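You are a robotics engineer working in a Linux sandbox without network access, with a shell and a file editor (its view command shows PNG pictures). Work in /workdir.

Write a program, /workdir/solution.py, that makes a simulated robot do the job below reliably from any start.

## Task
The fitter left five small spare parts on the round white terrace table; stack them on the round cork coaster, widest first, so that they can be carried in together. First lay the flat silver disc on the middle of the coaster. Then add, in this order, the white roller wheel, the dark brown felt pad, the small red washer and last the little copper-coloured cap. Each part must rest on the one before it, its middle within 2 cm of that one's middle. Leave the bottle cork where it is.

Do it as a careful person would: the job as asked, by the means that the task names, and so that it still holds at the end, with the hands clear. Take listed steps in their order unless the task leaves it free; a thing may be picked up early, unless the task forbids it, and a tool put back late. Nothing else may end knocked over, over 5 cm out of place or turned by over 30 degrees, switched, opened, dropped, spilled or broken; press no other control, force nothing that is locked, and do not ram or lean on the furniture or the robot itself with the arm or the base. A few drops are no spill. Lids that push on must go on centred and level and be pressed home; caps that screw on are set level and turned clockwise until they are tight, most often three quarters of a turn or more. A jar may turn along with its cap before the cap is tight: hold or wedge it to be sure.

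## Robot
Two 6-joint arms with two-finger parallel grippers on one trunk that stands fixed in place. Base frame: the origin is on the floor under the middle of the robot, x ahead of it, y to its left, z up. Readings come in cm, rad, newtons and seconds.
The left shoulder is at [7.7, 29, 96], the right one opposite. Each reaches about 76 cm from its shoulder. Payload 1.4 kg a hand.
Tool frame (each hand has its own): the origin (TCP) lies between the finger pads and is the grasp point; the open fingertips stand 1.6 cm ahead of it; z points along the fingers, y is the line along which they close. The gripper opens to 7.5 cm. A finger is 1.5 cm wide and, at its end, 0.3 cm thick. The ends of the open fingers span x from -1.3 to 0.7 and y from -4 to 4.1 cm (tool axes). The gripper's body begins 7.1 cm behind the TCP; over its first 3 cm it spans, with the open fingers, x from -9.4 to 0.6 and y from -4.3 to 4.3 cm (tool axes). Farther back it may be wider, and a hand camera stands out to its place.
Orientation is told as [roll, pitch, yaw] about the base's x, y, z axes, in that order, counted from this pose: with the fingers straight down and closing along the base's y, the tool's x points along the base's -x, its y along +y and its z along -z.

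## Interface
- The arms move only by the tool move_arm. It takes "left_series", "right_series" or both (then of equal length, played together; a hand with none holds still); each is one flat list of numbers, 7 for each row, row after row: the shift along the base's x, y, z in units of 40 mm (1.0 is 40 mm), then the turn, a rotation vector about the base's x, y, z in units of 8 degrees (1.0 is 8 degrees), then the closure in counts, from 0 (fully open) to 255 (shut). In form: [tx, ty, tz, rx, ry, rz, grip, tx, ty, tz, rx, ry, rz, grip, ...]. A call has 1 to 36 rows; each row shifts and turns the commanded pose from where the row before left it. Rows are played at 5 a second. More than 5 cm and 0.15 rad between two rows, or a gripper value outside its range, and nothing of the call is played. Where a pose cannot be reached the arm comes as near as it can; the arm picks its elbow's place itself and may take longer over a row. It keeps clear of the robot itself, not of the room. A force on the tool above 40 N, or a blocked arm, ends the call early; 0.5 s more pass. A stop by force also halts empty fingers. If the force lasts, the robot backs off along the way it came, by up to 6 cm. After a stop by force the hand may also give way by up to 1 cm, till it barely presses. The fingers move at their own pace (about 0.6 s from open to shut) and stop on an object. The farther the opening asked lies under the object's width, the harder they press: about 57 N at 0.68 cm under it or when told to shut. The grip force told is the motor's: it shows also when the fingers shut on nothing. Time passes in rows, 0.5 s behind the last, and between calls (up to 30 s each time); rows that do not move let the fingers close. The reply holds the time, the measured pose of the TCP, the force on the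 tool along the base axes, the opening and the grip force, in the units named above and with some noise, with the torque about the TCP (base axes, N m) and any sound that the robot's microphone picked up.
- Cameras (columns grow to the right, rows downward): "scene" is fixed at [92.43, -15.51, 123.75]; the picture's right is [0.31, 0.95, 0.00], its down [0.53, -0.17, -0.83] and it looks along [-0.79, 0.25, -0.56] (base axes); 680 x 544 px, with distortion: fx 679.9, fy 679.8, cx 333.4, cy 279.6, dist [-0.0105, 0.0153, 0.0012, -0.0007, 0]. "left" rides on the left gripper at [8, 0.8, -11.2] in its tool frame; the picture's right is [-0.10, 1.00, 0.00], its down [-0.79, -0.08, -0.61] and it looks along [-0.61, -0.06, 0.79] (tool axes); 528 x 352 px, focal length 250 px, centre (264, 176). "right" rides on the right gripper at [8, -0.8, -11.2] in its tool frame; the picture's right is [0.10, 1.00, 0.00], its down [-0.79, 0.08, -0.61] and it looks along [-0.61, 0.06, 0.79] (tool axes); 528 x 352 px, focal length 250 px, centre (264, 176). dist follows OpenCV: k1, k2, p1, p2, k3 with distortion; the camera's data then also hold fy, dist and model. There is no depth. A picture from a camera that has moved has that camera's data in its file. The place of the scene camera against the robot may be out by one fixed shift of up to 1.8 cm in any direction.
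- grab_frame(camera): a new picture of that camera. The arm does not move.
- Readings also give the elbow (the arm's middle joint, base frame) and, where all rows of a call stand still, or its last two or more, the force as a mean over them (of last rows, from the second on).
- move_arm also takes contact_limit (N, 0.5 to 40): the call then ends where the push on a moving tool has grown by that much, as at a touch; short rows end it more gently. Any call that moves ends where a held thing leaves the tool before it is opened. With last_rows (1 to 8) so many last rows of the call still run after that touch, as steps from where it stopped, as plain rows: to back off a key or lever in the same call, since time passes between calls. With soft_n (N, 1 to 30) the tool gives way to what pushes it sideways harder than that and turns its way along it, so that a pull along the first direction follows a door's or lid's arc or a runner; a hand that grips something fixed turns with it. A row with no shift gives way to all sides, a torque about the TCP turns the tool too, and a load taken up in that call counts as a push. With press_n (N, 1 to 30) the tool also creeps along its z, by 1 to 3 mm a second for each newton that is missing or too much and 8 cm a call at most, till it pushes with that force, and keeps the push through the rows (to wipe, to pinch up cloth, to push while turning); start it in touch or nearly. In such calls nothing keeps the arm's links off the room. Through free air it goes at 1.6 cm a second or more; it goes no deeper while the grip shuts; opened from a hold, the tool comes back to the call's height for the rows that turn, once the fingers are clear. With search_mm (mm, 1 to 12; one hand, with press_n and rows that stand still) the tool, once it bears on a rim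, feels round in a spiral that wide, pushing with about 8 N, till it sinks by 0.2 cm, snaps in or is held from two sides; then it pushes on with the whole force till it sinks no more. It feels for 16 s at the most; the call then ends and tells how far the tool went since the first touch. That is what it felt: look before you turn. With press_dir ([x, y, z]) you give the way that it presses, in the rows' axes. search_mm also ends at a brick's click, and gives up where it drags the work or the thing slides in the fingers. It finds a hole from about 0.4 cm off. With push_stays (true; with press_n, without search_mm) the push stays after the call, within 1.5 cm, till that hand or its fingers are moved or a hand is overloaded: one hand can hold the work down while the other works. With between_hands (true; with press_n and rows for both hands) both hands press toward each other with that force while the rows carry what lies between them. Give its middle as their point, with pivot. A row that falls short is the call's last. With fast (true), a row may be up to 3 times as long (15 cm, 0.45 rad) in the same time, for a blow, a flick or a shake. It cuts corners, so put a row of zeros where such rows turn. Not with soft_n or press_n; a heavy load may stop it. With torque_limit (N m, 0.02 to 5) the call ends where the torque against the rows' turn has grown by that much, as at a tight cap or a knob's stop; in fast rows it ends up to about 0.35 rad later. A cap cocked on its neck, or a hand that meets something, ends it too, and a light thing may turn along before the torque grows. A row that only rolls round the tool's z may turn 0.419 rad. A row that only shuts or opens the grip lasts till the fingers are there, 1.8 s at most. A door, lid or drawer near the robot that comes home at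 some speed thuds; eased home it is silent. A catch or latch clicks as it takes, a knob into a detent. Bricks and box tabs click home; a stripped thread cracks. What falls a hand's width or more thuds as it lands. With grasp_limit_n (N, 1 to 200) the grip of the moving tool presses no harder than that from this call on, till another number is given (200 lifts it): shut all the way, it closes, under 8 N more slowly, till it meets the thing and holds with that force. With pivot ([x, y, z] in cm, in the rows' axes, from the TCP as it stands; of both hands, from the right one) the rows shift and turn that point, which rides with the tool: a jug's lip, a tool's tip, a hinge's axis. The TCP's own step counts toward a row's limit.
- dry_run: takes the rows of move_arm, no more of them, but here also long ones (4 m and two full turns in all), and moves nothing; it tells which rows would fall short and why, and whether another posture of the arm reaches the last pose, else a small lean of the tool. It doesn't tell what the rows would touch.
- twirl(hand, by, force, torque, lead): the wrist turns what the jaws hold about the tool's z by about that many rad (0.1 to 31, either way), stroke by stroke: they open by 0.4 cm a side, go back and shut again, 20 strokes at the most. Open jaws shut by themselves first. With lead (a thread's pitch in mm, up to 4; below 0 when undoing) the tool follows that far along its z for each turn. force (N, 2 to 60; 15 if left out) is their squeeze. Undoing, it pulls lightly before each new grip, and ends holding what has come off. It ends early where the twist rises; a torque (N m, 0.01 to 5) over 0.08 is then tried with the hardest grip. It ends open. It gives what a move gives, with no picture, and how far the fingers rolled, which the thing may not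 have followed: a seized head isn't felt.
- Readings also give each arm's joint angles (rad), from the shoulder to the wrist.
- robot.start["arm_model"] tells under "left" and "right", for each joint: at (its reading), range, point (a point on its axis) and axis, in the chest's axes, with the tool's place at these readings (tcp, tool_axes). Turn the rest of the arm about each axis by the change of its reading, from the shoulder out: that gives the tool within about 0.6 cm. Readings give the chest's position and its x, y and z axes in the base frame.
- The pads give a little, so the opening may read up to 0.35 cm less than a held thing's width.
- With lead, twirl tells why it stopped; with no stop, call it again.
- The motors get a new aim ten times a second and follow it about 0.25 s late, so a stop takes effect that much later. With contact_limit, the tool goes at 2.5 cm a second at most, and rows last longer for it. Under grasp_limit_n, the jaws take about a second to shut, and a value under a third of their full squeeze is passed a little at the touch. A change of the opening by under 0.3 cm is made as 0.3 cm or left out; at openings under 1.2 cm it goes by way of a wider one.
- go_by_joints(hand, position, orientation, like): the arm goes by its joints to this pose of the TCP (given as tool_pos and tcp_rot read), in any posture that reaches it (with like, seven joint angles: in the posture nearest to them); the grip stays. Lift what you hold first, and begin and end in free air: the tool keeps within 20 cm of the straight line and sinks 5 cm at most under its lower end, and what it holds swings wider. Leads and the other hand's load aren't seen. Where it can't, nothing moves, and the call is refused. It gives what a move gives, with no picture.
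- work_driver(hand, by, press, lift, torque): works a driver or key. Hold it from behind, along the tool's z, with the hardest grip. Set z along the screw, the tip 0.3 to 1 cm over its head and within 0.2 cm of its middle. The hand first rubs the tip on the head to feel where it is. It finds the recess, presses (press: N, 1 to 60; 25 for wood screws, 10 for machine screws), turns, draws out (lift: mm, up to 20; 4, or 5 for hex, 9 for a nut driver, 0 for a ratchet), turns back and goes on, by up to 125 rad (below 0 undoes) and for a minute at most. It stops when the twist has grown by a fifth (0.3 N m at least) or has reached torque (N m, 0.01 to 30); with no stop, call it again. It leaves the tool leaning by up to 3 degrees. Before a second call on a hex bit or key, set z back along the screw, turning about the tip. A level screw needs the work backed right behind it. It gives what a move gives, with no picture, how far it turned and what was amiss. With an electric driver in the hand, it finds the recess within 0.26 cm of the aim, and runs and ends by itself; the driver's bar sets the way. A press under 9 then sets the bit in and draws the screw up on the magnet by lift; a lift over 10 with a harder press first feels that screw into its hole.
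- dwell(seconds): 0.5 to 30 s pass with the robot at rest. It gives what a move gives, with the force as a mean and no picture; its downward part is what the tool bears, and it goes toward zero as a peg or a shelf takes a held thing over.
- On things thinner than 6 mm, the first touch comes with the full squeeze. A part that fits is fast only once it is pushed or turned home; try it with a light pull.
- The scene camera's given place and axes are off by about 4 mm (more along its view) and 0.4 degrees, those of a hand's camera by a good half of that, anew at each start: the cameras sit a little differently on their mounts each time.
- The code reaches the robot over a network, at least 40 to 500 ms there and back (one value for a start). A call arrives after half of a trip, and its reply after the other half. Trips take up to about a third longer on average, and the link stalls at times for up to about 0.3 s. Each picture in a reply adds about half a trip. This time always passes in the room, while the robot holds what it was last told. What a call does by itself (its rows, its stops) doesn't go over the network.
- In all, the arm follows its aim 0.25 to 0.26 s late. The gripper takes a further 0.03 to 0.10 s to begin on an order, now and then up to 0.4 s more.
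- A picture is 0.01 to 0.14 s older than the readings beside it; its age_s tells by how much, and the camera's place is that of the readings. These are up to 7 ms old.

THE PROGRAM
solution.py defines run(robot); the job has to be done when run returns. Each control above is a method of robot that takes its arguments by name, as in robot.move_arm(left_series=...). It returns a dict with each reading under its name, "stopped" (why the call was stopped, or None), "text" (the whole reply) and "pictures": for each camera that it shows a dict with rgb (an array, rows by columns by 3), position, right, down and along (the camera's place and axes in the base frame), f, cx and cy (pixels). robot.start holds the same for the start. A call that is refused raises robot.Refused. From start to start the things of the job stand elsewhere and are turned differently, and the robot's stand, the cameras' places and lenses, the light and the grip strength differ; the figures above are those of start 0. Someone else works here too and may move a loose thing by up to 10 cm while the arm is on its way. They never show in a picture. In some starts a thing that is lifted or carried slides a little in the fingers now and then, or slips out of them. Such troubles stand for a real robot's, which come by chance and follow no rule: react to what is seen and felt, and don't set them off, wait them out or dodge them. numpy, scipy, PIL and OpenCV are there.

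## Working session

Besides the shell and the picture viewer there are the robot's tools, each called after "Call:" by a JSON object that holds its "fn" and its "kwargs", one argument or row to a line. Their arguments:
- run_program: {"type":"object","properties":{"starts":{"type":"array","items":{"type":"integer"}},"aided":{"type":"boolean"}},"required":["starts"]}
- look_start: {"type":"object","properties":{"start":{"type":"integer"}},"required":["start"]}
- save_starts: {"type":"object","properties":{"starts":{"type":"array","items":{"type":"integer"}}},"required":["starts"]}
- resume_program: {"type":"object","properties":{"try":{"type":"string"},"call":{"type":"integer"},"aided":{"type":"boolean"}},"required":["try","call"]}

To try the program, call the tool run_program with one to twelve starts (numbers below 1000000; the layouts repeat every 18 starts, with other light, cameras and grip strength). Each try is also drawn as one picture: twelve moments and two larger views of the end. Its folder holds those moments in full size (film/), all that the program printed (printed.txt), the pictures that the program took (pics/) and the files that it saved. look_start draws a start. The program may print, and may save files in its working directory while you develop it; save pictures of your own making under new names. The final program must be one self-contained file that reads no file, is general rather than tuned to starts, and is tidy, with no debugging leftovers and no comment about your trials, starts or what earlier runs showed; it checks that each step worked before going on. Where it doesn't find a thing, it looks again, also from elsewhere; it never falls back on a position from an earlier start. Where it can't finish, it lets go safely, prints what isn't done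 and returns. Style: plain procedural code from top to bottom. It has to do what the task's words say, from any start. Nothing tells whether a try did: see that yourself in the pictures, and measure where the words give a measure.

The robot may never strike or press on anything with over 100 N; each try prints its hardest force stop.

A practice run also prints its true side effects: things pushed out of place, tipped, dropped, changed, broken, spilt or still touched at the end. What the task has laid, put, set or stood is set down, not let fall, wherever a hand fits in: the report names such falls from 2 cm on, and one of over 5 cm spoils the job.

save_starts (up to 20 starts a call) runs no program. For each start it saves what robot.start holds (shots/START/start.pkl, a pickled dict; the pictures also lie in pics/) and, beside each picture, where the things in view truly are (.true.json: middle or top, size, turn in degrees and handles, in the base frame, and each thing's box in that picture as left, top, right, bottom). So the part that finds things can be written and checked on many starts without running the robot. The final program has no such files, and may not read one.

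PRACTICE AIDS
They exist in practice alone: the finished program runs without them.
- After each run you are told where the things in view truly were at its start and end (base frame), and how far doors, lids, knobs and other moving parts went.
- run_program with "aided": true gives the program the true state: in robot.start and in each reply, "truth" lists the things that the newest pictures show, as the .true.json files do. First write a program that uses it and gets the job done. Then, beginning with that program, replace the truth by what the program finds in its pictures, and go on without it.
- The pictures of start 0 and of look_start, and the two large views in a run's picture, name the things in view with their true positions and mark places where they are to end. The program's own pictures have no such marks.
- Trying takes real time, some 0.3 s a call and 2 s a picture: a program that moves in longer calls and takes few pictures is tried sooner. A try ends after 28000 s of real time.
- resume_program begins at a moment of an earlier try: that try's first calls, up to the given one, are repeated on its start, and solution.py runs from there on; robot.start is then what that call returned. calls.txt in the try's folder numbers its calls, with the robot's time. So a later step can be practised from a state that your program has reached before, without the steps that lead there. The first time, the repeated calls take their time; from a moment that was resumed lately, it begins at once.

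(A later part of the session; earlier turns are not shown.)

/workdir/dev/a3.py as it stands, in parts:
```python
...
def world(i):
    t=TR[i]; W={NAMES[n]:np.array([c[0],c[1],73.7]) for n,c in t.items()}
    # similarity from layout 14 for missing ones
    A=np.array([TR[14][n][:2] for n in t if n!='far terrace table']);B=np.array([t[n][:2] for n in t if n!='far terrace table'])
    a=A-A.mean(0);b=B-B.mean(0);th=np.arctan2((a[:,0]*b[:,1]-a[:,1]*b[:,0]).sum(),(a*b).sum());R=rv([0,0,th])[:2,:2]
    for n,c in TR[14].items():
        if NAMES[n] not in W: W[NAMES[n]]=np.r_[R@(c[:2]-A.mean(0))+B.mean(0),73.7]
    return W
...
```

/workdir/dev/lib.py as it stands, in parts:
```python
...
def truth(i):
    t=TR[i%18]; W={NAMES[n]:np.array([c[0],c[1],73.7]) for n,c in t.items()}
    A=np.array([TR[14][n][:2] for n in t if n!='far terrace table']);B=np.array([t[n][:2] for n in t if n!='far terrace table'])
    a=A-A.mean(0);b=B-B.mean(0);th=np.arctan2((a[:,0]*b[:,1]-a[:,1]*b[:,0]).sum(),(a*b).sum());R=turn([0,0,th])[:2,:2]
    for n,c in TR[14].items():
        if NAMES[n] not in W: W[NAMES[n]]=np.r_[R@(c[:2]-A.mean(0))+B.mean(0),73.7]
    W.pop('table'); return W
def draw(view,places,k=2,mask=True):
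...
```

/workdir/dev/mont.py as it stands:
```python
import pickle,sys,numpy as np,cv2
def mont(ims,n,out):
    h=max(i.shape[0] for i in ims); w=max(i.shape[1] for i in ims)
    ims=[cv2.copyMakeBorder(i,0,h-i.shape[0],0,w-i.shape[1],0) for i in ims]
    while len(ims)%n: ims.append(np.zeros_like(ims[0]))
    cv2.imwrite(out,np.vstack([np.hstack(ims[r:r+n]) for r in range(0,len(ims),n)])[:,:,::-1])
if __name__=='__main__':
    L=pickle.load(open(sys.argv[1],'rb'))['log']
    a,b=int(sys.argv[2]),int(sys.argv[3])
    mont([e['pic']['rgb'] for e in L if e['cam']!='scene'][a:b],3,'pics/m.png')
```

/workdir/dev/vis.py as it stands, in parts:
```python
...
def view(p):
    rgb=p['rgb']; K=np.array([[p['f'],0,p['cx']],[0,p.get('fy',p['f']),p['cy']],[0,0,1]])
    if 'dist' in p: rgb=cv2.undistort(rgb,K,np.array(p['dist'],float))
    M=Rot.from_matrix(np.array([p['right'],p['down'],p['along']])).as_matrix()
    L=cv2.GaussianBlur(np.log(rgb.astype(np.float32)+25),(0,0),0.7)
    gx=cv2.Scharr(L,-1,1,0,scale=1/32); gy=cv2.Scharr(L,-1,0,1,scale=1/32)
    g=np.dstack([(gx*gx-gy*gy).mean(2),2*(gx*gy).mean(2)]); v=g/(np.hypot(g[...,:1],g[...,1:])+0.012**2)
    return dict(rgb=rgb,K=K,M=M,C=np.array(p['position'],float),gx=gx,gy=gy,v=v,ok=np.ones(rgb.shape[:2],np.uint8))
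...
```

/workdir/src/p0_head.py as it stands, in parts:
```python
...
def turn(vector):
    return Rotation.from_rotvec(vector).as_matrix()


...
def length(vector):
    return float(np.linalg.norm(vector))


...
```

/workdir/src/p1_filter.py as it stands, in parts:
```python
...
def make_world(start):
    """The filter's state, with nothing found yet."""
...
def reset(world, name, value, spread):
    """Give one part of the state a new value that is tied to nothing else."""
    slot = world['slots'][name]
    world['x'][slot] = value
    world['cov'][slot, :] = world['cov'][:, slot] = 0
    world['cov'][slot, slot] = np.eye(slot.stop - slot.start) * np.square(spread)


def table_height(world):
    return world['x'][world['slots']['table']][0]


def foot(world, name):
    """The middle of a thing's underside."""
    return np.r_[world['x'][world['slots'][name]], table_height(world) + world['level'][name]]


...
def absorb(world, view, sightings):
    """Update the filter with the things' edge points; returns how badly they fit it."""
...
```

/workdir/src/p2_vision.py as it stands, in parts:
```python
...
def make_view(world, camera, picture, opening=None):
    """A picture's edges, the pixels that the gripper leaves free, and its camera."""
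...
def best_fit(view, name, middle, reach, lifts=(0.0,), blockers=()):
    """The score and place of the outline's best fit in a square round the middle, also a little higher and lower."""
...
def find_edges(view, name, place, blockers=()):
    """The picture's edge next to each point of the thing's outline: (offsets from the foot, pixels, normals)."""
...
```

```bash
cd /workdir; cat > dev/b1.py <<'E'
# colour / score statistics in hand pictures, using truth PnP-free tracking by the filter
from lib import *
import copy,time
def spread(world,view,name):
    place=foot(world,name); rot=view['frame'][1]
    S=-np.c_[rot,np.cross(place-view['pivot'],np.eye(3))@rot]@view['rows']
    S[:2,world['slots'][name]]+=np.eye(2); S[2,world['slots']['table']]+=1
    ray=(view['eye']-place)/(view['eye']-place)[2]
    S[:2]-=np.outer(ray[:2],S[2])
    C=S@world['cov']@S.T
    return np.sqrt(np.linalg.eigvalsh(C[:2,:2])[-1]),np.sqrt(C[2,2])
for s in (0,10,15):
    L=pickle.load(open(f'runs/003_start{s}/log.pkl','rb')); w=make_world(L['start']); T=truth(s)
    for n in T: w['level'][n]=0; reset(w,n,T[n][:2],1.5)
    ims=[]
    for k,e in enumerate(L['log']):
        t=time.time()
        v=make_view(w,e['cam'],e['pic'],7.5)
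        prior=w['x'].copy(),w['cov'].copy()
        for p in range(2):
            S={};txt=''
            for n in T:
                a,b=spread(w,v,n); f=foot(w,n)
                step=1.2*(v['eye']-f)[2]*length(v['eye']-f)/v['focal'][0]/SHAPES[n][0]; m=int(2*b/step+.5)
                sc,pl=best_fit(v,n,f,min(4,3*a+.3),np.arange(-m,m+1)*step,[(m,foot(w,m)) for m in T if m!=n])
                txt+=' %s %.2f(%.1f,%.1f)'%(n,sc,a,b)
                if sc>.55: S[n]=find_edges(v,n,pl)
            w['x'],w['cov']=prior[0].copy(),prior[1].copy()
            c=absorb(w,v,S)
            if p or k<3: print(s,k,e['cam'],'cost %.1f'%c,txt,'z %.2f'%table_height(w),'%.1fs'%(time.time()-t))
        if k: ims.append(draw(v,{n:foot(w,n) for n in T},1))
    print({n:foot(w,n)-T[n] for n in T}); print(w['x'][w['slots']['left']]*10,w['x'][w['slots']['right']]*10)
    mont(ims[:12],3,f'pics/t{s}.png')
E
python3 dev/b1.py
```

```text
0 0 scene cost 1.4  disc 0.95(4.1,3.2) coaster 0.98(3.8,3.2) roller 0.75(3.8,3.2) pad 0.98(4.5,3.2) washer 0.89(4.3,3.2) cap 0.91(3.1,3.2) cork 0.92(3.3,3.2) z 72.32 0.7s
0 0 scene cost 2.2  disc 0.95(0.0,0.2) coaster 0.98(0.0,0.2) roller 0.78(0.0,0.2) pad 0.98(0.1,0.2) washer 0.89(0.1,0.2) cap 0.91(0.0,0.2) cork 0.93(0.0,0.2) z 72.28 0.8s
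0 1 right cost 6.7  disc 0.83(2.6,1.7) coaster 0.96(1.7,1.3) roller 0.00(1.8,1.5) pad 0.94(2.4,1.6) washer 0.00(1.7,1.5) cap 0.92(2.2,1.5) cork 0.89(3.2,1.9) z 72.98 0.5s
0 1 right cost 5.9  disc 0.89(0.0,0.1) coaster 0.96(0.0,0.1) roller 0.00(0.1,0.2) pad 0.97(0.0,0.1) washer 0.00(0.1,0.2) cap 0.90(0.0,0.1) cork 0.90(0.1,0.1) z 72.98 0.5s
0 2 right cost 31.6  disc 0.87(0.2,0.1) coaster 0.95(0.1,0.1) roller 0.00(0.2,0.2) pad 0.96(0.2,0.2) washer 0.00(0.2,0.2) cap 0.91(0.2,0.1) cork 0.90(0.2,0.1) z 73.15 0.0s
0 2 right cost 8.7  disc 0.82(0.0,0.1) coaster 0.96(0.0,0.1) roller 0.00(0.1,0.1) pad 0.96(0.0,0.1) washer 0.00(0.1,0.1) cap 0.90(0.0,0.1) cork 0.90(0.1,0.1) z 73.19 0.1s
0 3 right cost 11.6  disc 0.47(0.1,0.0) coaster 0.95(0.0,0.0) roller 0.00(0.1,0.1) pad 0.96(0.0,0.1) washer 0.00(0.1,0.1) cap 0.87(0.0,0.0) cork 0.97(0.1,0.0) z 73.18 0.1s
0 4 right cost 6.0  disc 0.97(0.0,0.1) coaster 0.97(0.0,0.1) roller 0.85(0.0,0.1) pad 0.97(0.0,0.1) washer 0.92(0.0,0.1) cap 0.86(0.0,0.1) cork 0.00(0.1,0.1) z 73.23 0.1s
0 5 right cost 7.3  disc 0.78(0.0,0.1) coaster 0.73(0.0,0.0) roller 0.85(0.0,0.1) pad 0.97(0.0,0.1) washer 0.88(0.0,0.1) cap 0.83(0.0,0.1) cork 0.00(0.1,0.1) z 73.40 0.1s
0 6 right cost 6.3  disc 0.59(0.1,0.0) coaster 0.59(0.0,0.0) roller 0.91(0.0,0.0) pad 0.00(0.1,0.0) washer 0.94(0.0,0.0) cap 0.00(0.1,0.1) cork 0.00(0.1,0.1) z 73.64 0.1s
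0 7 right cost 1.5  disc 0.96(0.1,0.1) coaster 0.97(0.0,0.1) roller 0.85(0.0,0.1) pad 0.00(0.0,0.1) washer 0.96(0.0,0.1) cap 0.00(0.1,0.1) cork 0.15(0.1,0.1) z 73.56 0.1s
0 8 right cost 1.5  disc 0.24(0.1,0.1) coaster 0.97(0.0,0.0) roller 0.87(0.0,0.0) pad 0.00(0.1,0.1) washer 0.77(0.0,0.0) cap 0.00(0.1,0.1) cork 0.00(0.1,0.1) z 73.56 0.0s
0 9 right cost -0.5  disc 0.00(0.1,0.1) coaster 0.62(0.0,0.0) roller 0.84(0.0,0.0) pad 0.00(0.1,0.1) washer 0.74(0.0,0.0) cap 0.00(0.1,0.1) cork 0.00(0.2,0.1) z 73.62 0.1s
0 10 right cost 20.2  disc 0.55(0.0,0.1) coaster 0.00(0.0,0.1) roller 0.00(0.1,0.1) pad 0.00(0.1,0.1) washer 0.00(0.1,0.1) cap 0.00(0.0,0.1) cork 0.90(0.0,0.1) z 73.78 0.0s
0 11 right cost 16.5  disc 0.45(0.1,0.1) coaster 0.00(0.0,0.1) roller 0.00(0.1,0.1) pad 0.00(0.1,0.1) washer 0.00(0.1,0.1) cap 0.91(0.0,0.1) cork 0.92(0.1,0.0) z 73.66 0.0s
0 12 right cost 0.0  disc 0.13(0.1,0.1) coaster 0.48(0.1,0.1) roller 0.00(0.1,0.1) pad 0.00(0.2,0.1) washer 0.00(0.1,0.1) cap 0.88(0.0,0.0) cork 0.22(0.1,0.1) z 73.64 0.1s
0 13 left cost 4.9  disc 0.00(0.1,0.1) coaster 0.97(0.0,0.1) roller 0.72(0.0,0.1) pad 0.00(0.1,0.2) washer 0.07(0.1,0.1) cap 0.88(0.0,0.1) cork 0.92(0.0,0.1) z 73.60 0.5s
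0 14 left cost 11.7  disc 0.00(0.1,0.1) coaster 0.96(0.0,0.0) roller 0.64(0.0,0.0) pad 0.00(0.1,0.1) washer 0.85(0.0,0.0) cap 0.88(0.0,0.0) cork 0.93(0.0,0.0) z 73.58 0.1s
0 15 left cost 9.3  disc 0.14(0.0,0.0) coaster 0.96(0.0,0.0) roller 0.61(0.0,0.0) pad 0.00(0.0,0.0) washer 0.86(0.0,0.0) cap 0.88(0.0,0.0) cork 0.93(0.0,0.0) z 73.58 0.1s
0 16 left cost 8.1  disc 0.62(0.0,0.1) coaster 0.97(0.0,0.0) roller 0.73(0.0,0.0) pad 0.05(0.0,0.1) washer 0.85(0.0,0.0) cap 0.00(0.0,0.1) cork 0.90(0.0,0.1) z 73.51 0.1s
0 17 left cost 7.2  disc 0.67(0.0,0.0) coaster 0.98(0.0,0.0) roller 0.28(0.1,0.1) pad 0.00(0.0,0.1) washer 0.00(0.1,0.1) cap 0.00(0.1,0.0) cork 0.92(0.0,0.1) z 73.47 0.1s
0 18 left cost 23.2  disc 0.78(0.0,0.0) coaster 0.98(0.0,0.0) roller 0.00(0.1,0.1) pad 0.14(0.0,0.0) washer 0.00(0.1,0.0) cap 0.00(0.1,0.1) cork 0.35(0.1,0.1) z 73.52 0.0s
0 19 left cost 23.8  disc 0.85(0.0,0.1) coaster 0.94(0.0,0.0) roller 0.61(0.0,0.0) pad 0.97(0.0,0.1) washer 0.83(0.0,0.1) cap 0.87(0.0,0.0) cork 0.65(0.0,0.1) z 73.47 0.1s
0 20 left cost 21.5  disc 0.60(0.0,0.0) coaster 0.81(0.0,0.0) roller 0.36(0.1,0.0) pad 0.96(0.0,0.0) washer 0.84(0.0,0.0) cap 0.00(0.1,0.1) cork 0.09(0.1,0.1) z 73.48 0.0s
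0 21 left cost 3.7  disc 0.43(0.1,0.1) coaster 0.34(0.1,0.0) roller 0.00(0.1,0.0) pad 0.96(0.0,0.0) washer 0.94(0.0,0.0) cap 0.00(0.1,0.1) cork 0.00(0.1,0.1) z 73.45 0.0s
0 22 left cost 9.1  disc 0.00(0.0,0.1) coaster 0.98(0.0,0.0) roller 0.72(0.0,0.1) pad 0.00(0.0,0.1) washer 0.96(0.0,0.0) cap 0.89(0.0,0.0) cork 0.00(0.1,0.1) z 73.48 0.1s
0 23 left cost 11.0  disc 0.00(0.1,0.0) coaster 0.97(0.0,0.0) roller 0.67(0.0,0.0) pad 0.00(0.0,0.1) washer 0.97(0.0,0.0) cap 0.87(0.0,0.0) cork 0.00(0.1,0.1) z 73.49 0.1s
0 24 left cost 6.9  disc 0.00(0.1,0.0) coaster 0.97(0.0,0.0) roller 0.61(0.0,0.0) pad 0.00(0.0,0.0) washer 0.97(0.0,0.0) cap 0.89(0.0,0.0) cork 0.00(0.1,0.0) z 73.54 0.1s
0 25 left cost 0.0  disc 0.00(0.1,0.1) coaster 0.00(0.1,0.1) roller 0.00(0.1,0.1) pad 0.00(0.1,0.1) washer 0.00(0.1,0.1) cap 0.00(0.1,0.1) cork 0.00(0.1,0.1) z 73.54 0.0s
0 26 left cost 2.7  disc 0.00(0.1,0.1) coaster 0.00(0.1,0.1) roller 0.00(0.1,0.1) pad 0.00(0.1,0.1) washer 0.00(0.1,0.1) cap 0.91(0.0,0.1) cork 0.00(0.1,0.1) z 73.59 0.1s
0 27 left cost 1.4  disc 0.00(0.1,0.1) coaster 0.00(0.1,0.1) roller 0.00(0.1,0.1) pad 0.00(0.2,0.1) washer 0.00(0.1,0.1) cap 0.87(0.0,0.0) cork 0.00(0.1,0.1) z 73.60 0.0s
{'disc': array([-0.03,  0.3 , -0.1 ]), 'coaster': array([-0.04,  0.15, -0.1 ]), 'roller': array([-0.09,  0.  , -0.1 ]), 'pad': array([-0.17,  0.19, -0.1 ]), 'washer': array([-0.11,  0.04, -0.1 ]), 'cap': array([ 0.01,  0.09, -0.1 ]), 'cork': array([ 0.05,  0.3 , -0.1 ])}
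[ 0.53  3.25 -1.11  0.   -0.05 -0.14  0.01  0.02  0.05  0.01  0.01 -0.    0.03 -0.01  0.01 -1.    1.15 -0.21  0.05 -0.1 ] [-0.41 -0.27  1.33  0.03  0.01  0.08  0.02 -0.    0.01  0.    0.    0.    0.03 -0.03  0.14  1.57 -1.26 -0.79 -0.02 -0.07]
10 0 scene cost 7.5  disc 0.78(3.1,3.2) coaster 0.98(3.6,3.2) roller 0.51(4.1,3.2) pad 0.98(3.5,3.2) washer 0.86(4.1,3.2) cap 0.92(3.4,3.2) cork 0.87(2.9,3.2) z 71.11 0.4s
10 0 scene cost 5.5  disc 0.79(0.0,0.5) coaster 0.97(0.0,0.5) roller 0.51(1.6,0.5) pad 0.98(0.0,0.5) washer 0.87(0.1,0.5) cap 0.90(0.0,0.5) cork 0.90(0.0,0.5) z 71.15 0.4s
10 1 right cost 180.5  disc 0.91(2.7,1.7) coaster 0.91(1.7,1.4) roller 0.00(2.3,1.6) pad 0.91(2.4,1.7) washer 0.00(1.8,1.6) cap 0.93(2.3,1.6) cork 0.75(3.3,2.0) z 70.30 0.7s
10 1 right cost 31.7  disc 0.86(0.0,0.1) coaster 0.86(0.0,0.1) roller 0.00(1.6,0.2) pad 0.93(0.0,0.2) washer 0.00(0.1,0.2) cap 0.92(0.0,0.2) cork 0.89(0.1,0.1) z 71.79 0.8s
10 2 right cost 45.3  disc 0.92(0.2,0.2) coaster 0.95(0.1,0.1) roller 0.00(1.6,0.2) pad 0.92(0.2,0.2) washer 0.00(0.2,0.2) cap 0.90(0.2,0.2) cork 0.92(0.2,0.2) z 72.84 0.1s
10 2 right cost 49.4  disc 0.96(0.0,0.1) coaster 0.95(0.0,0.1) roller 0.00(1.6,0.1) pad 0.95(0.0,0.1) washer 0.00(0.1,0.1) cap 0.90(0.0,0.1) cork 0.91(0.1,0.1) z 72.89 0.3s
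10 3 right cost 14.9  disc 0.85(0.0,0.0) coaster 0.97(0.0,0.0) roller 0.02(1.6,0.1) pad 0.95(0.0,0.0) washer 0.00(0.1,0.1) cap 0.50(0.1,0.1) cork 0.88(0.1,0.0) z 73.19 0.5s
10 4 right cost 14.0  disc 0.97(0.0,0.1) coaster 0.91(0.0,0.1) roller 0.88(0.0,0.1) pad 0.98(0.0,0.1) washer 0.89(0.0,0.1) cap 0.89(0.0,0.1) cork 0.00(0.1,0.1) z 73.23 0.1s
10 5 right cost 7.9  disc 0.97(0.0,0.1) coaster 0.81(0.0,0.1) roller 0.77(0.0,0.1) pad 0.71(0.0,0.1) washer 0.87(0.0,0.1) cap 0.85(0.0,0.1) cork 0.00(0.1,0.1) z 73.37 0.1s
10 6 right cost 3.6  disc 0.97(0.1,0.0) coaster 0.72(0.0,0.0) roller 0.27(0.0,0.1) pad 0.00(0.1,0.1) washer 0.91(0.0,0.1) cap 0.00(0.1,0.1) cork 0.00(0.1,0.1) z 73.45 0.1s
10 7 right cost 4.1  disc 0.81(0.1,0.1) coaster 0.98(0.0,0.1) roller 0.05(0.0,0.1) pad 0.05(0.0,0.1) washer 0.96(0.0,0.1) cap 0.25(0.1,0.1) cork 0.00(0.1,0.1) z 73.42 0.0s
10 8 right cost 4.5  disc 0.00(0.1,0.1) coaster 0.98(0.0,0.1) roller 0.02(0.0,0.1) pad 0.00(0.1,0.1) washer 0.96(0.0,0.1) cap 0.00(0.1,0.1) cork 0.00(0.1,0.1) z 73.42 0.0s
10 9 right cost 9.8  disc 0.00(0.1,0.1) coaster 0.85(0.0,0.1) roller 0.01(0.0,0.1) pad 0.00(0.1,0.1) washer 0.96(0.0,0.1) cap 0.00(0.1,0.1) cork 0.00(0.2,0.1) z 73.56 0.0s
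10 10 right cost 16.6  disc 0.01(0.1,0.1) coaster 0.00(0.1,0.1) roller 0.00(0.1,0.1) pad 0.00(0.1,0.1) washer 0.00(0.1,0.1) cap 0.00(0.1,0.1) cork 0.93(0.1,0.1) z 73.72 0.0s
10 11 right cost 14.2  disc 0.14(0.1,0.1) coaster 0.00(0.0,0.1) roller 0.00(0.1,0.1) pad 0.00(0.1,0.1) washer 0.00(0.1,0.1) cap 0.82(0.0,0.1) cork 0.90(0.1,0.0) z 73.58 0.1s
10 12 right cost 14.5  disc 0.00(0.1,0.1) coaster 0.46(0.1,0.1) roller 0.00(0.1,0.1) pad 0.00(0.2,0.1) washer 0.00(0.1,0.1) cap 0.85(0.0,0.0) cork 0.58(0.1,0.0) z 73.54 0.1s
10 13 left cost 129.1  disc 0.00(0.1,0.1) coaster 0.61(0.0,0.1) roller 0.45(0.0,0.1) pad 0.00(0.1,0.2) washer 0.00(0.1,0.2) cap 0.75(0.0,0.1) cork 0.58(0.1,0.1) z 73.50 0.5s
10 14 left cost 81.8  disc 0.00(0.1,0.1) coaster 0.95(0.0,0.1) roller 0.03(0.1,0.1) pad 0.00(0.1,0.1) washer 0.66(0.1,0.2) cap 0.87(0.0,0.1) cork 0.93(0.0,0.1) z 73.06 0.2s
10 15 left cost 11.5  disc 0.00(0.1,0.0) coaster 0.97(0.0,0.0) roller 0.02(0.1,0.0) pad 0.00(0.1,0.1) washer 0.76(0.0,0.0) cap 0.87(0.0,0.0) cork 0.93(0.0,0.0) z 73.13 0.1s
10 16 left cost 23.0  disc 0.73(0.0,0.1) coaster 0.97(0.0,0.0) roller 0.02(0.1,0.1) pad 0.00(0.0,0.1) washer 0.90(0.0,0.1) cap 0.11(0.0,0.1) cork 0.91(0.0,0.1) z 72.91 0.1s
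10 17 left cost 37.0  disc 0.76(0.0,0.1) coaster 0.98(0.0,0.0) roller 0.01(0.1,0.1) pad 0.00(0.0,0.1) washer 0.00(0.1,0.1) cap 0.00(0.1,0.1) cork 0.92(0.0,0.1) z 73.04 0.1s
10 18 left cost 30.7  disc 0.68(0.0,0.0) coaster 0.99(0.0,0.0) roller 0.00(0.1,0.1) pad 0.00(0.0,0.0) washer 0.00(0.1,0.0) cap 0.00(0.1,0.0) cork 0.64(0.0,0.0) z 73.09 0.1s
10 19 left cost 20.0  disc 0.65(0.0,0.1) coaster 0.98(0.0,0.1) roller 0.00(0.1,0.1) pad 0.98(0.0,0.1) washer 0.88(0.0,0.1) cap 0.87(0.0,0.1) cork 0.50(0.1,0.1) z 73.09 0.1s
10 20 left cost 9.0  disc 0.53(0.0,0.1) coaster 0.84(0.0,0.0) roller 0.05(0.1,0.1) pad 0.98(0.0,0.1) washer 0.80(0.0,0.0) cap 0.00(0.1,0.1) cork 0.12(0.1,0.1) z 73.09 0.0s
10 21 left cost 6.0  disc 0.40(0.1,0.1) coaster 0.40(0.1,0.0) roller 0.00(0.1,0.0) pad 0.98(0.0,0.1) washer 0.84(0.0,0.0) cap 0.00(0.1,0.1) cork 0.00(0.1,0.1) z 73.13 0.0s
10 22 left cost 17.1  disc 0.00(0.1,0.1) coaster 0.98(0.0,0.0) roller 0.03(0.0,0.1) pad 0.00(0.0,0.1) washer 0.88(0.0,0.1) cap 0.88(0.0,0.1) cork 0.00(0.1,0.1) z 73.13 0.1s
10 23 left cost 11.6  disc 0.00(0.1,0.1) coaster 0.98(0.0,0.0) roller 0.02(0.0,0.1) pad 0.00(0.0,0.1) washer 0.94(0.0,0.0) cap 0.89(0.0,0.0) cork 0.00(0.1,0.1) z 73.14 0.1s
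10 24 left cost 15.2  disc 0.00(0.1,0.1) coaster 0.98(0.0,0.0) roller 0.01(0.1,0.0) pad 0.00(0.1,0.1) washer 0.97(0.0,0.0) cap 0.88(0.0,0.0) cork 0.00(0.1,0.0) z 73.23 0.1s
{'disc': array([-0.26, -0.01, -0.47]), 'coaster': array([-0.5 , -0.26, -0.47]), 'roller': array([-0.57, -0.44, -0.47]), 'pad': array([-0.45, -0.08, -0.47]), 'washer': array([-0.59, -0.25, -0.47]), 'cap': array([-0.29, -0.43, -0.47]), 'cork': array([-0.01, -0.23, -0.47])}
[-3.05  0.58  2.36 -0.16 -0.16  0.24  0.08  0.04  0.04 -0.02  0.01 -0.    0.02 -0.   -0.07 -3.33  0.84  1.91  0.02 -0.07] [ 8.32 -2.66 -2.73  0.27  0.23  0.65 -0.01  0.03  0.08  0.07  0.01  0.   -0.    0.02  0.24  3.8  -0.94 -3.1   0.03 -0.06]
15 0 scene cost 5.3  disc 0.92(3.8,3.2) coaster 0.98(4.5,3.2) roller 0.60(5.3,3.2) pad 0.98(4.1,3.2) washer 0.85(5.0,3.2) cap 0.89(4.6,3.2) cork 0.91(3.8,3.2) z 72.85 0.3s
15 0 scene cost 1.4  disc 0.91(0.0,0.4) coaster 0.98(0.1,0.4) roller 0.60(0.1,0.4) pad 0.98(0.1,0.4) washer 0.84(0.1,0.4) cap 0.86(0.1,0.4) cork 0.92(0.1,0.4) z 72.62 0.3s
15 1 right cost 82.6  disc 0.91(2.4,1.7) coaster 0.90(1.6,1.4) roller 0.00(2.0,1.6) pad 0.41(2.2,1.6) washer 0.00(1.7,1.5) cap 0.89(2.3,1.6) cork 0.87(3.2,1.9) z 71.97 0.6s
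15 1 right cost 15.7  disc 0.81(0.0,0.2) coaster 0.85(0.0,0.2) roller 0.00(0.2,0.2) pad 0.35(0.1,0.2) washer 0.00(0.2,0.3) cap 0.90(0.0,0.2) cork 0.89(0.1,0.1) z 72.29 0.6s
15 2 right cost 130.0  disc 0.84(0.2,0.2) coaster 0.92(0.2,0.2) roller 0.00(0.2,0.3) pad 0.97(0.2,0.2) washer 0.00(0.2,0.3) cap 0.90(0.2,0.2) cork 0.89(0.2,0.2) z 72.16 0.0s
15 2 right cost 106.9  disc 0.90(0.0,0.1) coaster 0.90(0.0,0.1) roller 0.00(0.1,0.1) pad 0.97(0.0,0.1) washer 0.00(0.1,0.1) cap 0.90(0.0,0.1) cork 0.89(0.1,0.1) z 72.35 0.1s
15 3 right cost 96.1  disc 0.87(0.0,0.1) coaster 0.91(0.0,0.1) roller 0.00(0.1,0.1) pad 0.47(0.1,0.1) washer 0.00(0.1,0.1) cap 0.18(0.1,0.1) cork 0.90(0.1,0.1) z 73.01 0.1s
15 4 right cost 47.0  disc 0.97(0.0,0.1) coaster 0.98(0.0,0.1) roller 0.83(0.0,0.1) pad 0.35(0.1,0.1) washer 0.07(0.1,0.1) cap 0.56(0.1,0.1) cork 0.19(0.1,0.1) z 72.94 0.1s
15 5 right cost 20.3  disc 0.77(0.1,0.1) coaster 0.98(0.0,0.1) roller 0.78(0.0,0.1) pad 0.00(0.1,0.1) washer 0.22(0.1,0.1) cap 0.00(0.1,0.1) cork 0.00(0.1,0.1) z 73.36 0.1s
15 6 right cost 22.2  disc 0.00(0.1,0.1) coaster 0.98(0.0,0.0) roller 0.91(0.0,0.0) pad 0.00(0.1,0.1) washer 0.67(0.0,0.0) cap 0.00(0.1,0.1) cork 0.00(0.1,0.1) z 73.55 0.1s
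15 7 right cost 51.6  disc 0.90(0.0,0.1) coaster 0.62(0.0,0.1) roller 0.00(0.1,0.1) pad 0.98(0.0,0.1) washer 0.00(0.1,0.1) cap 0.86(0.0,0.1) cork 0.89(0.0,0.1) z 73.87 0.1s
15 8 right cost 21.4  disc 0.95(0.0,0.1) coaster 0.82(0.0,0.1) roller 0.00(0.1,0.1) pad 0.97(0.0,0.1) washer 0.00(0.1,0.1) cap 0.00(0.1,0.1) cork 0.91(0.1,0.1) z 73.73 0.1s
15 9 right cost 34.8  disc 0.76(0.0,0.0) coaster 0.73(0.0,0.0) roller 0.00(0.1,0.1) pad 0.97(0.0,0.1) washer 0.00(0.1,0.1) cap 0.00(0.1,0.0) cork 0.66(0.1,0.0) z 73.63 0.1s
15 10 right cost 23.9  disc 0.00(0.0,0.1) coaster 0.98(0.0,0.1) roller 0.81(0.0,0.1) pad 0.99(0.0,0.1) washer 0.97(0.0,0.1) cap 0.84(0.0,0.1) cork 0.30(0.1,0.1) z 73.35 0.1s
15 11 right cost 18.8  disc 0.00(0.1,0.0) coaster 0.98(0.0,0.0) roller 0.80(0.0,0.0) pad 0.98(0.0,0.0) washer 0.94(0.0,0.0) cap 0.78(0.1,0.0) cork 0.00(0.1,0.1) z 73.22 0.1s
15 12 right cost 15.6  disc 0.00(0.1,0.0) coaster 0.76(0.0,0.0) roller 0.82(0.0,0.0) pad 0.97(0.0,0.0) washer 0.97(0.0,0.0) cap 0.00(0.1,0.0) cork 0.00(0.1,0.1) z 73.26 0.1s
15 13 right cost 9.3  disc 0.00(0.1,0.1) coaster 0.00(0.1,0.1) roller 0.00(0.1,0.1) pad 0.00(0.1,0.1) washer 0.00(0.1,0.1) cap 0.00(0.1,0.1) cork 0.92(0.0,0.1) z 73.38 0.0s
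15 14 right cost 40.7  disc 0.00(0.1,0.1) coaster 0.00(0.0,0.1) roller 0.00(0.1,0.1) pad 0.00(0.1,0.1) washer 0.00(0.1,0.1) cap 0.65(0.0,0.0) cork 0.91(0.0,0.0) z 73.16 0.1s
15 15 right cost 29.7  disc 0.00(0.1,0.0) coaster 0.31(0.0,0.0) roller 0.00(0.1,0.1) pad 0.00(0.2,0.1) washer 0.00(0.1,0.1) cap 0.90(0.0,0.0) cork 0.91(0.1,0.0) z 73.10 0.1s
15 16 left cost 12.5  disc 0.73(0.0,0.1) coaster 0.98(0.0,0.1) roller 0.66(0.1,0.1) pad 0.00(0.0,0.1) washer 0.84(0.0,0.1) cap 0.81(0.0,0.1) cork 0.92(0.0,0.1) z 73.16 0.4s
15 17 left cost 18.5  disc 0.79(0.0,0.0) coaster 0.98(0.0,0.0) roller 0.62(0.1,0.0) pad 0.77(0.0,0.1) washer 0.62(0.0,0.0) cap 0.49(0.1,0.0) cork 0.94(0.0,0.0) z 73.18 0.1s
15 18 left cost 19.2  disc 0.77(0.0,0.0) coaster 0.86(0.0,0.0) roller 0.71(0.1,0.0) pad 0.97(0.0,0.0) washer 0.00(0.1,0.0) cap 0.23(0.1,0.0) cork 0.93(0.0,0.0) z 73.17 0.1s
15 19 left cost 20.5  disc 0.80(0.0,0.1) coaster 0.98(0.0,0.1) roller 0.00(0.1,0.1) pad 0.97(0.0,0.1) washer 0.05(0.1,0.1) cap 0.87(0.1,0.1) cork 0.11(0.1,0.1) z 73.13 0.0s
15 20 left cost 18.5  disc 0.78(0.0,0.1) coaster 0.98(0.0,0.1) roller 0.00(0.1,0.1) pad 0.97(0.0,0.1) washer 0.00(0.1,0.1) cap 0.00(0.1,0.1) cork 0.00(0.1,0.1) z 73.13 0.0s
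15 21 left cost 14.8  disc 0.68(0.0,0.0) coaster 0.69(0.1,0.0) roller 0.00(0.1,0.1) pad 0.97(0.0,0.0) washer 0.00(0.1,0.1) cap 0.00(0.1,0.1) cork 0.00(0.1,0.1) z 73.22 0.0s
{'disc': array([ 0.5 , -0.19, -0.48]), 'coaster': array([ 0.47, -0.35, -0.48]), 'roller': array([ 0.41, -0.53, -0.48]), 'pad': array([ 0.28, -0.1 , -0.48]), 'washer': array([ 0.27, -0.39, -0.48]), 'cap': array([ 0.62, -0.42, -0.48]), 'cork': array([ 0.78, -0.16, -0.48])}
[-0.59  3.87  0.4  -0.06  0.12  1.06 -0.02 -0.01 -0.02 -0.    0.01 -0.01  0.06  0.03  0.06  2.18  0.1  -1.31 -0.03  0.02] [-3.13 -5.26  2.76  0.52 -0.06 -0.25  0.08 -0.04 -0.1  -0.01  0.03 -0.01  0.1  -0.05  0.2  -4.32 -0.22  0.28 -0.04 -0.01]
```

```bash
cd /workdir; cat > dev/b2.py <<'E'
# bundle adjustment against truth: effective shapes and edge biases
from lib import *
from scipy.optimize import least_squares
from scipy.sparse import lil_matrix
obs=[];views=[]
for s in (0,10,15):
    L=pickle.load(open(f'runs/003_start{s}/log.pkl','rb')); w=make_world(L['start']); T=truth(s)
    for n in T: w['level'][n]=0; reset(w,n,T[n][:2],.03)
    reset(w,'table',73.7,.01)
    w['spreads']['jitter']=[.15]*3+[.006]*3
    for k,e in enumerate(L['log']):
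        v=make_view(w,e['cam'],e['pic'],7.5)
        prior=w['x'].copy(),w['cov'].copy(); first=k==0 or e['cam']!=L['log'][k-1]['cam']
        for p in range(3):
            S={}
            for n in T:
                if s==10 and n=='roller' and k>5: continue
                f=foot(w,n)
                sc,pl=best_fit(v,n,f,(3.5 if first else .8) if p==0 else .3,[0.],[(m,foot(w,m)) for m in T if m!=n])
                if sc>.62: S[n]=find_edges(v,n,pl if p<2 else f)
            S={n:x for n,x in S.items() if len(x[0])>12}
            w['x'],w['cov']=prior[0].copy(),prior[1].copy()
            c=absorb(w,v,S)
        if len(S)>=4:
            views.append((s,k,e['cam'],v['eye'].copy(),v['axes'].copy(),v['focal'],v['centre']))
            for n in S: obs.append((len(views)-1,s,n,T[n],S[n]))
        print(s,k,'%.0f'%c,end='; ')
pickle.dump((views,obs),open('dev/ba.pkl','wb'))
E
cat > dev/b3.py <<'E'
from lib import *
views,obs=pickle.load(open('dev/ba.pkl','rb'))
names=list(SHAPES); starts=[0,10,15]
nv=len(views); o_xy=6*nv; o_sh=o_xy+2*7*3; o_b=o_sh+7*5; N=o_b+9*2
x=np.zeros(N); cams=['scene','left','right']
def terms(x):
    out=[]
    for vi,s,n,t,(off,pix,nor) in obs:
        _,_,cam,eye,axes,f,c=views[vi]; j=names.index(n); si=starts.index(s)
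        r,h,hole=SHAPES[n]; rad=np.hypot(off[:,0],off[:,1]); u=np.c_[off[:,:2]/rad[:,None],0*rad]
        ish=rad<r-.05; top=(off[:,2]>h-1e-6); 
        B=np.stack([u*(top&~ish)[:,None],u*(~top)[:,None],UP*top[:,None],u*ish[:,None],UP*(off[:,2]<1e-6)[:,None]],axis=2)
        sh=slice(o_sh+5*j,o_sh+5*j+5); xy=slice(o_xy+2*(si*7+j),o_xy+2*(si*7+j)+2); ps=slice(6*vi,6*vi+6)
        P=t+np.r_[x[xy],0]+off+B@x[sh]
        E=eye+x[ps][:3]; A=turn(x[ps][3:])@axes
        seen=(P-E)@A; q=seen[:,:2]/seen[:,2:]*f+c
        cen=(t-E)@A; cen=cen[:2]/cen[2]*f+c
        sg=np.sign(np.sum((q-cen)*nor,1))*np.where(ish,-1,1)
        bi=o_b+si*3+cams.index(cam)
        m=np.sum((pix-q)*nor,1)-x[bi]*sg
        flat=nor*f/seen[:,2:]; sl=np.c_[flat,-np.sum(flat*seen[:,:2],1)/seen[:,2]]@A.T
        J=np.zeros((len(m),N)); J[:,ps]=-np.c_[sl,np.cross(P-E,sl)]; J[:,xy]=sl[:,:2]; J[:,sh]=np.einsum('ni,nij->nj',sl,B); J[:,bi]=sg
        out.append((m,J,n,cam,nor,sg))
    return out
pr=np.r_[np.tile([3,3,3,.1,.1,.1],nv),[.03]*42,np.tile([.1,.1,.2,.1,.1],7),[.5]*18]
for it in range(5):
    H=np.diag(1/pr**2);g=-x/pr**2;TT=terms(x)
    for m,J,*_ in TT:
        W=1/(.3+m**2)/3; H+=J.T@(J*W[:,None]); g+=J.T@(W*m)
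    x+=np.linalg.solve(H,g)
np.set_printoptions(precision=3)
sd=np.sqrt(np.diag(np.linalg.inv(H)))
for j,n in enumerate(names):
    ms=[t for t in TT if t[2]==n]
    sh=np.array([np.linalg.lstsq(np.c_[t[4],t[5]],np.clip(t[0],-1.5,1.5),rcond=None)[0] for t in ms])
    print(n,SHAPES[n],'dr_top,dr_bot,dh,dhole,dz_bot',x[o_sh+5*j:o_sh+5*j+5],'rms %.2f'%np.concatenate([t[0] for t in ms]).std(),'shared',sh.std(0),len(ms))
print(x[o_b:o_b+9].reshape(3,3)); print(x[o_xy:o_sh].reshape(3,14))
for v,k in zip(views,range(nv)):
    if v[2]=='scene': print(v[0],v[3]+x[6*k:6*k+3])
E
python3 dev/b2.py; python3 dev/b3.py
```

```text
0 0 8; 0 1 5; 0 2 8; 0 3 10; 0 4 1; 0 5 7; 0 6 1; 0 7 0; 0 8 1; 0 9 0; 0 10 4; 0 11 7; 0 12 0; 0 13 0; 0 14 4; 0 15 7; 0 16 0; 0 17 23; 0 18 13; 0 19 14; 0 20 5; 0 21 5; 0 22 1; 0 23 3; 0 24 5; 0 25 0; 0 26 2; 0 27 1; 10 0 22; 10 1 11; 10 2 11; 10 3 12; 10 4 6; 10 5 9; 10 6 7; 10 7 3; 10 8 3; 10 9 3; 10 10 6; 10 11 12; 10 12 6; 10 13 8; 10 14 12; 10 15 10; 10 16 10; 10 17 7; 10 18 10; 10 19 9; 10 20 8; 10 21 6; 10 22 -0; 10 23 1; 10 24 7; 15 0 4; 15 1 10; 15 2 37; 15 3 9; 15 4 4; 15 5 7; 15 6 13; 15 7 12; 15 8 12; 15 9 23; 15 10 16; 15 11 16; 15 12 16; 15 13 9; 15 14 17; 15 15 17; 15 16 14; 15 17 9; 15 18 17; 15 19 14; 15 20 3; 15 21 5; coaster (4.77, 0.4, 0.0) dr_top,dr_bot,dh,dhole,dz_bot [-0.002  0.001 -0.117  0.     0.053] rms 0.24 shared [0.086 0.127 0.087] 36
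cork (1.14, 4.0, 0.0) dr_top,dr_bot,dh,dhole,dz_bot [-0.051 -0.031 -0.088  0.     0.06 ] rms 0.27 shared [0.051 0.071 0.095] 25
roller (1.78, 1.2, 0.77) dr_top,dr_bot,dh,dhole,dz_bot [ 0.003 -0.026 -0.004 -0.035 -0.095] rms 0.49 shared [0.066 0.12  0.189] 16
pad (1.38, 0.4, 0.0) dr_top,dr_bot,dh,dhole,dz_bot [-0.033 -0.029 -0.077  0.     0.06 ] rms 0.19 shared [0.131 0.114 0.105] 25
cap (0.94, 1.4, 0.0) dr_top,dr_bot,dh,dhole,dz_bot [-0.053 -0.047 -0.075  0.     0.023] rms 0.66 shared [0.177 0.199 0.169] 28
washer (0.99, 0.4, 0.4) dr_top,dr_bot,dh,dhole,dz_bot [-0.006 -0.018 -0.021 -0.003  0.018] rms 0.48 shared [0.109 0.114 0.129] 22
disc (2.38, 0.4, 0.0) dr_top,dr_bot,dh,dhole,dz_bot [-0.044 -0.029 -0.051  0.    -0.007] rms 0.66 shared [0.371 0.259 0.315] 25
[[-0.001 -0.039  0.025]
 [-0.283 -0.202  0.015]
 [-0.037 -0.069 -0.247]]
[[ 0.035  0.021 -0.032  0.028 -0.037  0.004 -0.006 -0.02  -0.007 -0.027  0.021 -0.006  0.026 -0.001]
 [-0.027 -0.004  0.014  0.005  0.001 -0.004 -0.009 -0.027 -0.01  -0.013  0.021  0.014  0.01   0.029]
 [ 0.013 -0.007 -0.002  0.009 -0.006  0.007 -0.003  0.027  0.015  0.003 -0.013 -0.017 -0.003 -0.022]]
0 [ 91.611 -15.915 124.422]
10 [ 92.025  48.818 143.716]
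15 [ 65.144  70.362 136.276]
```

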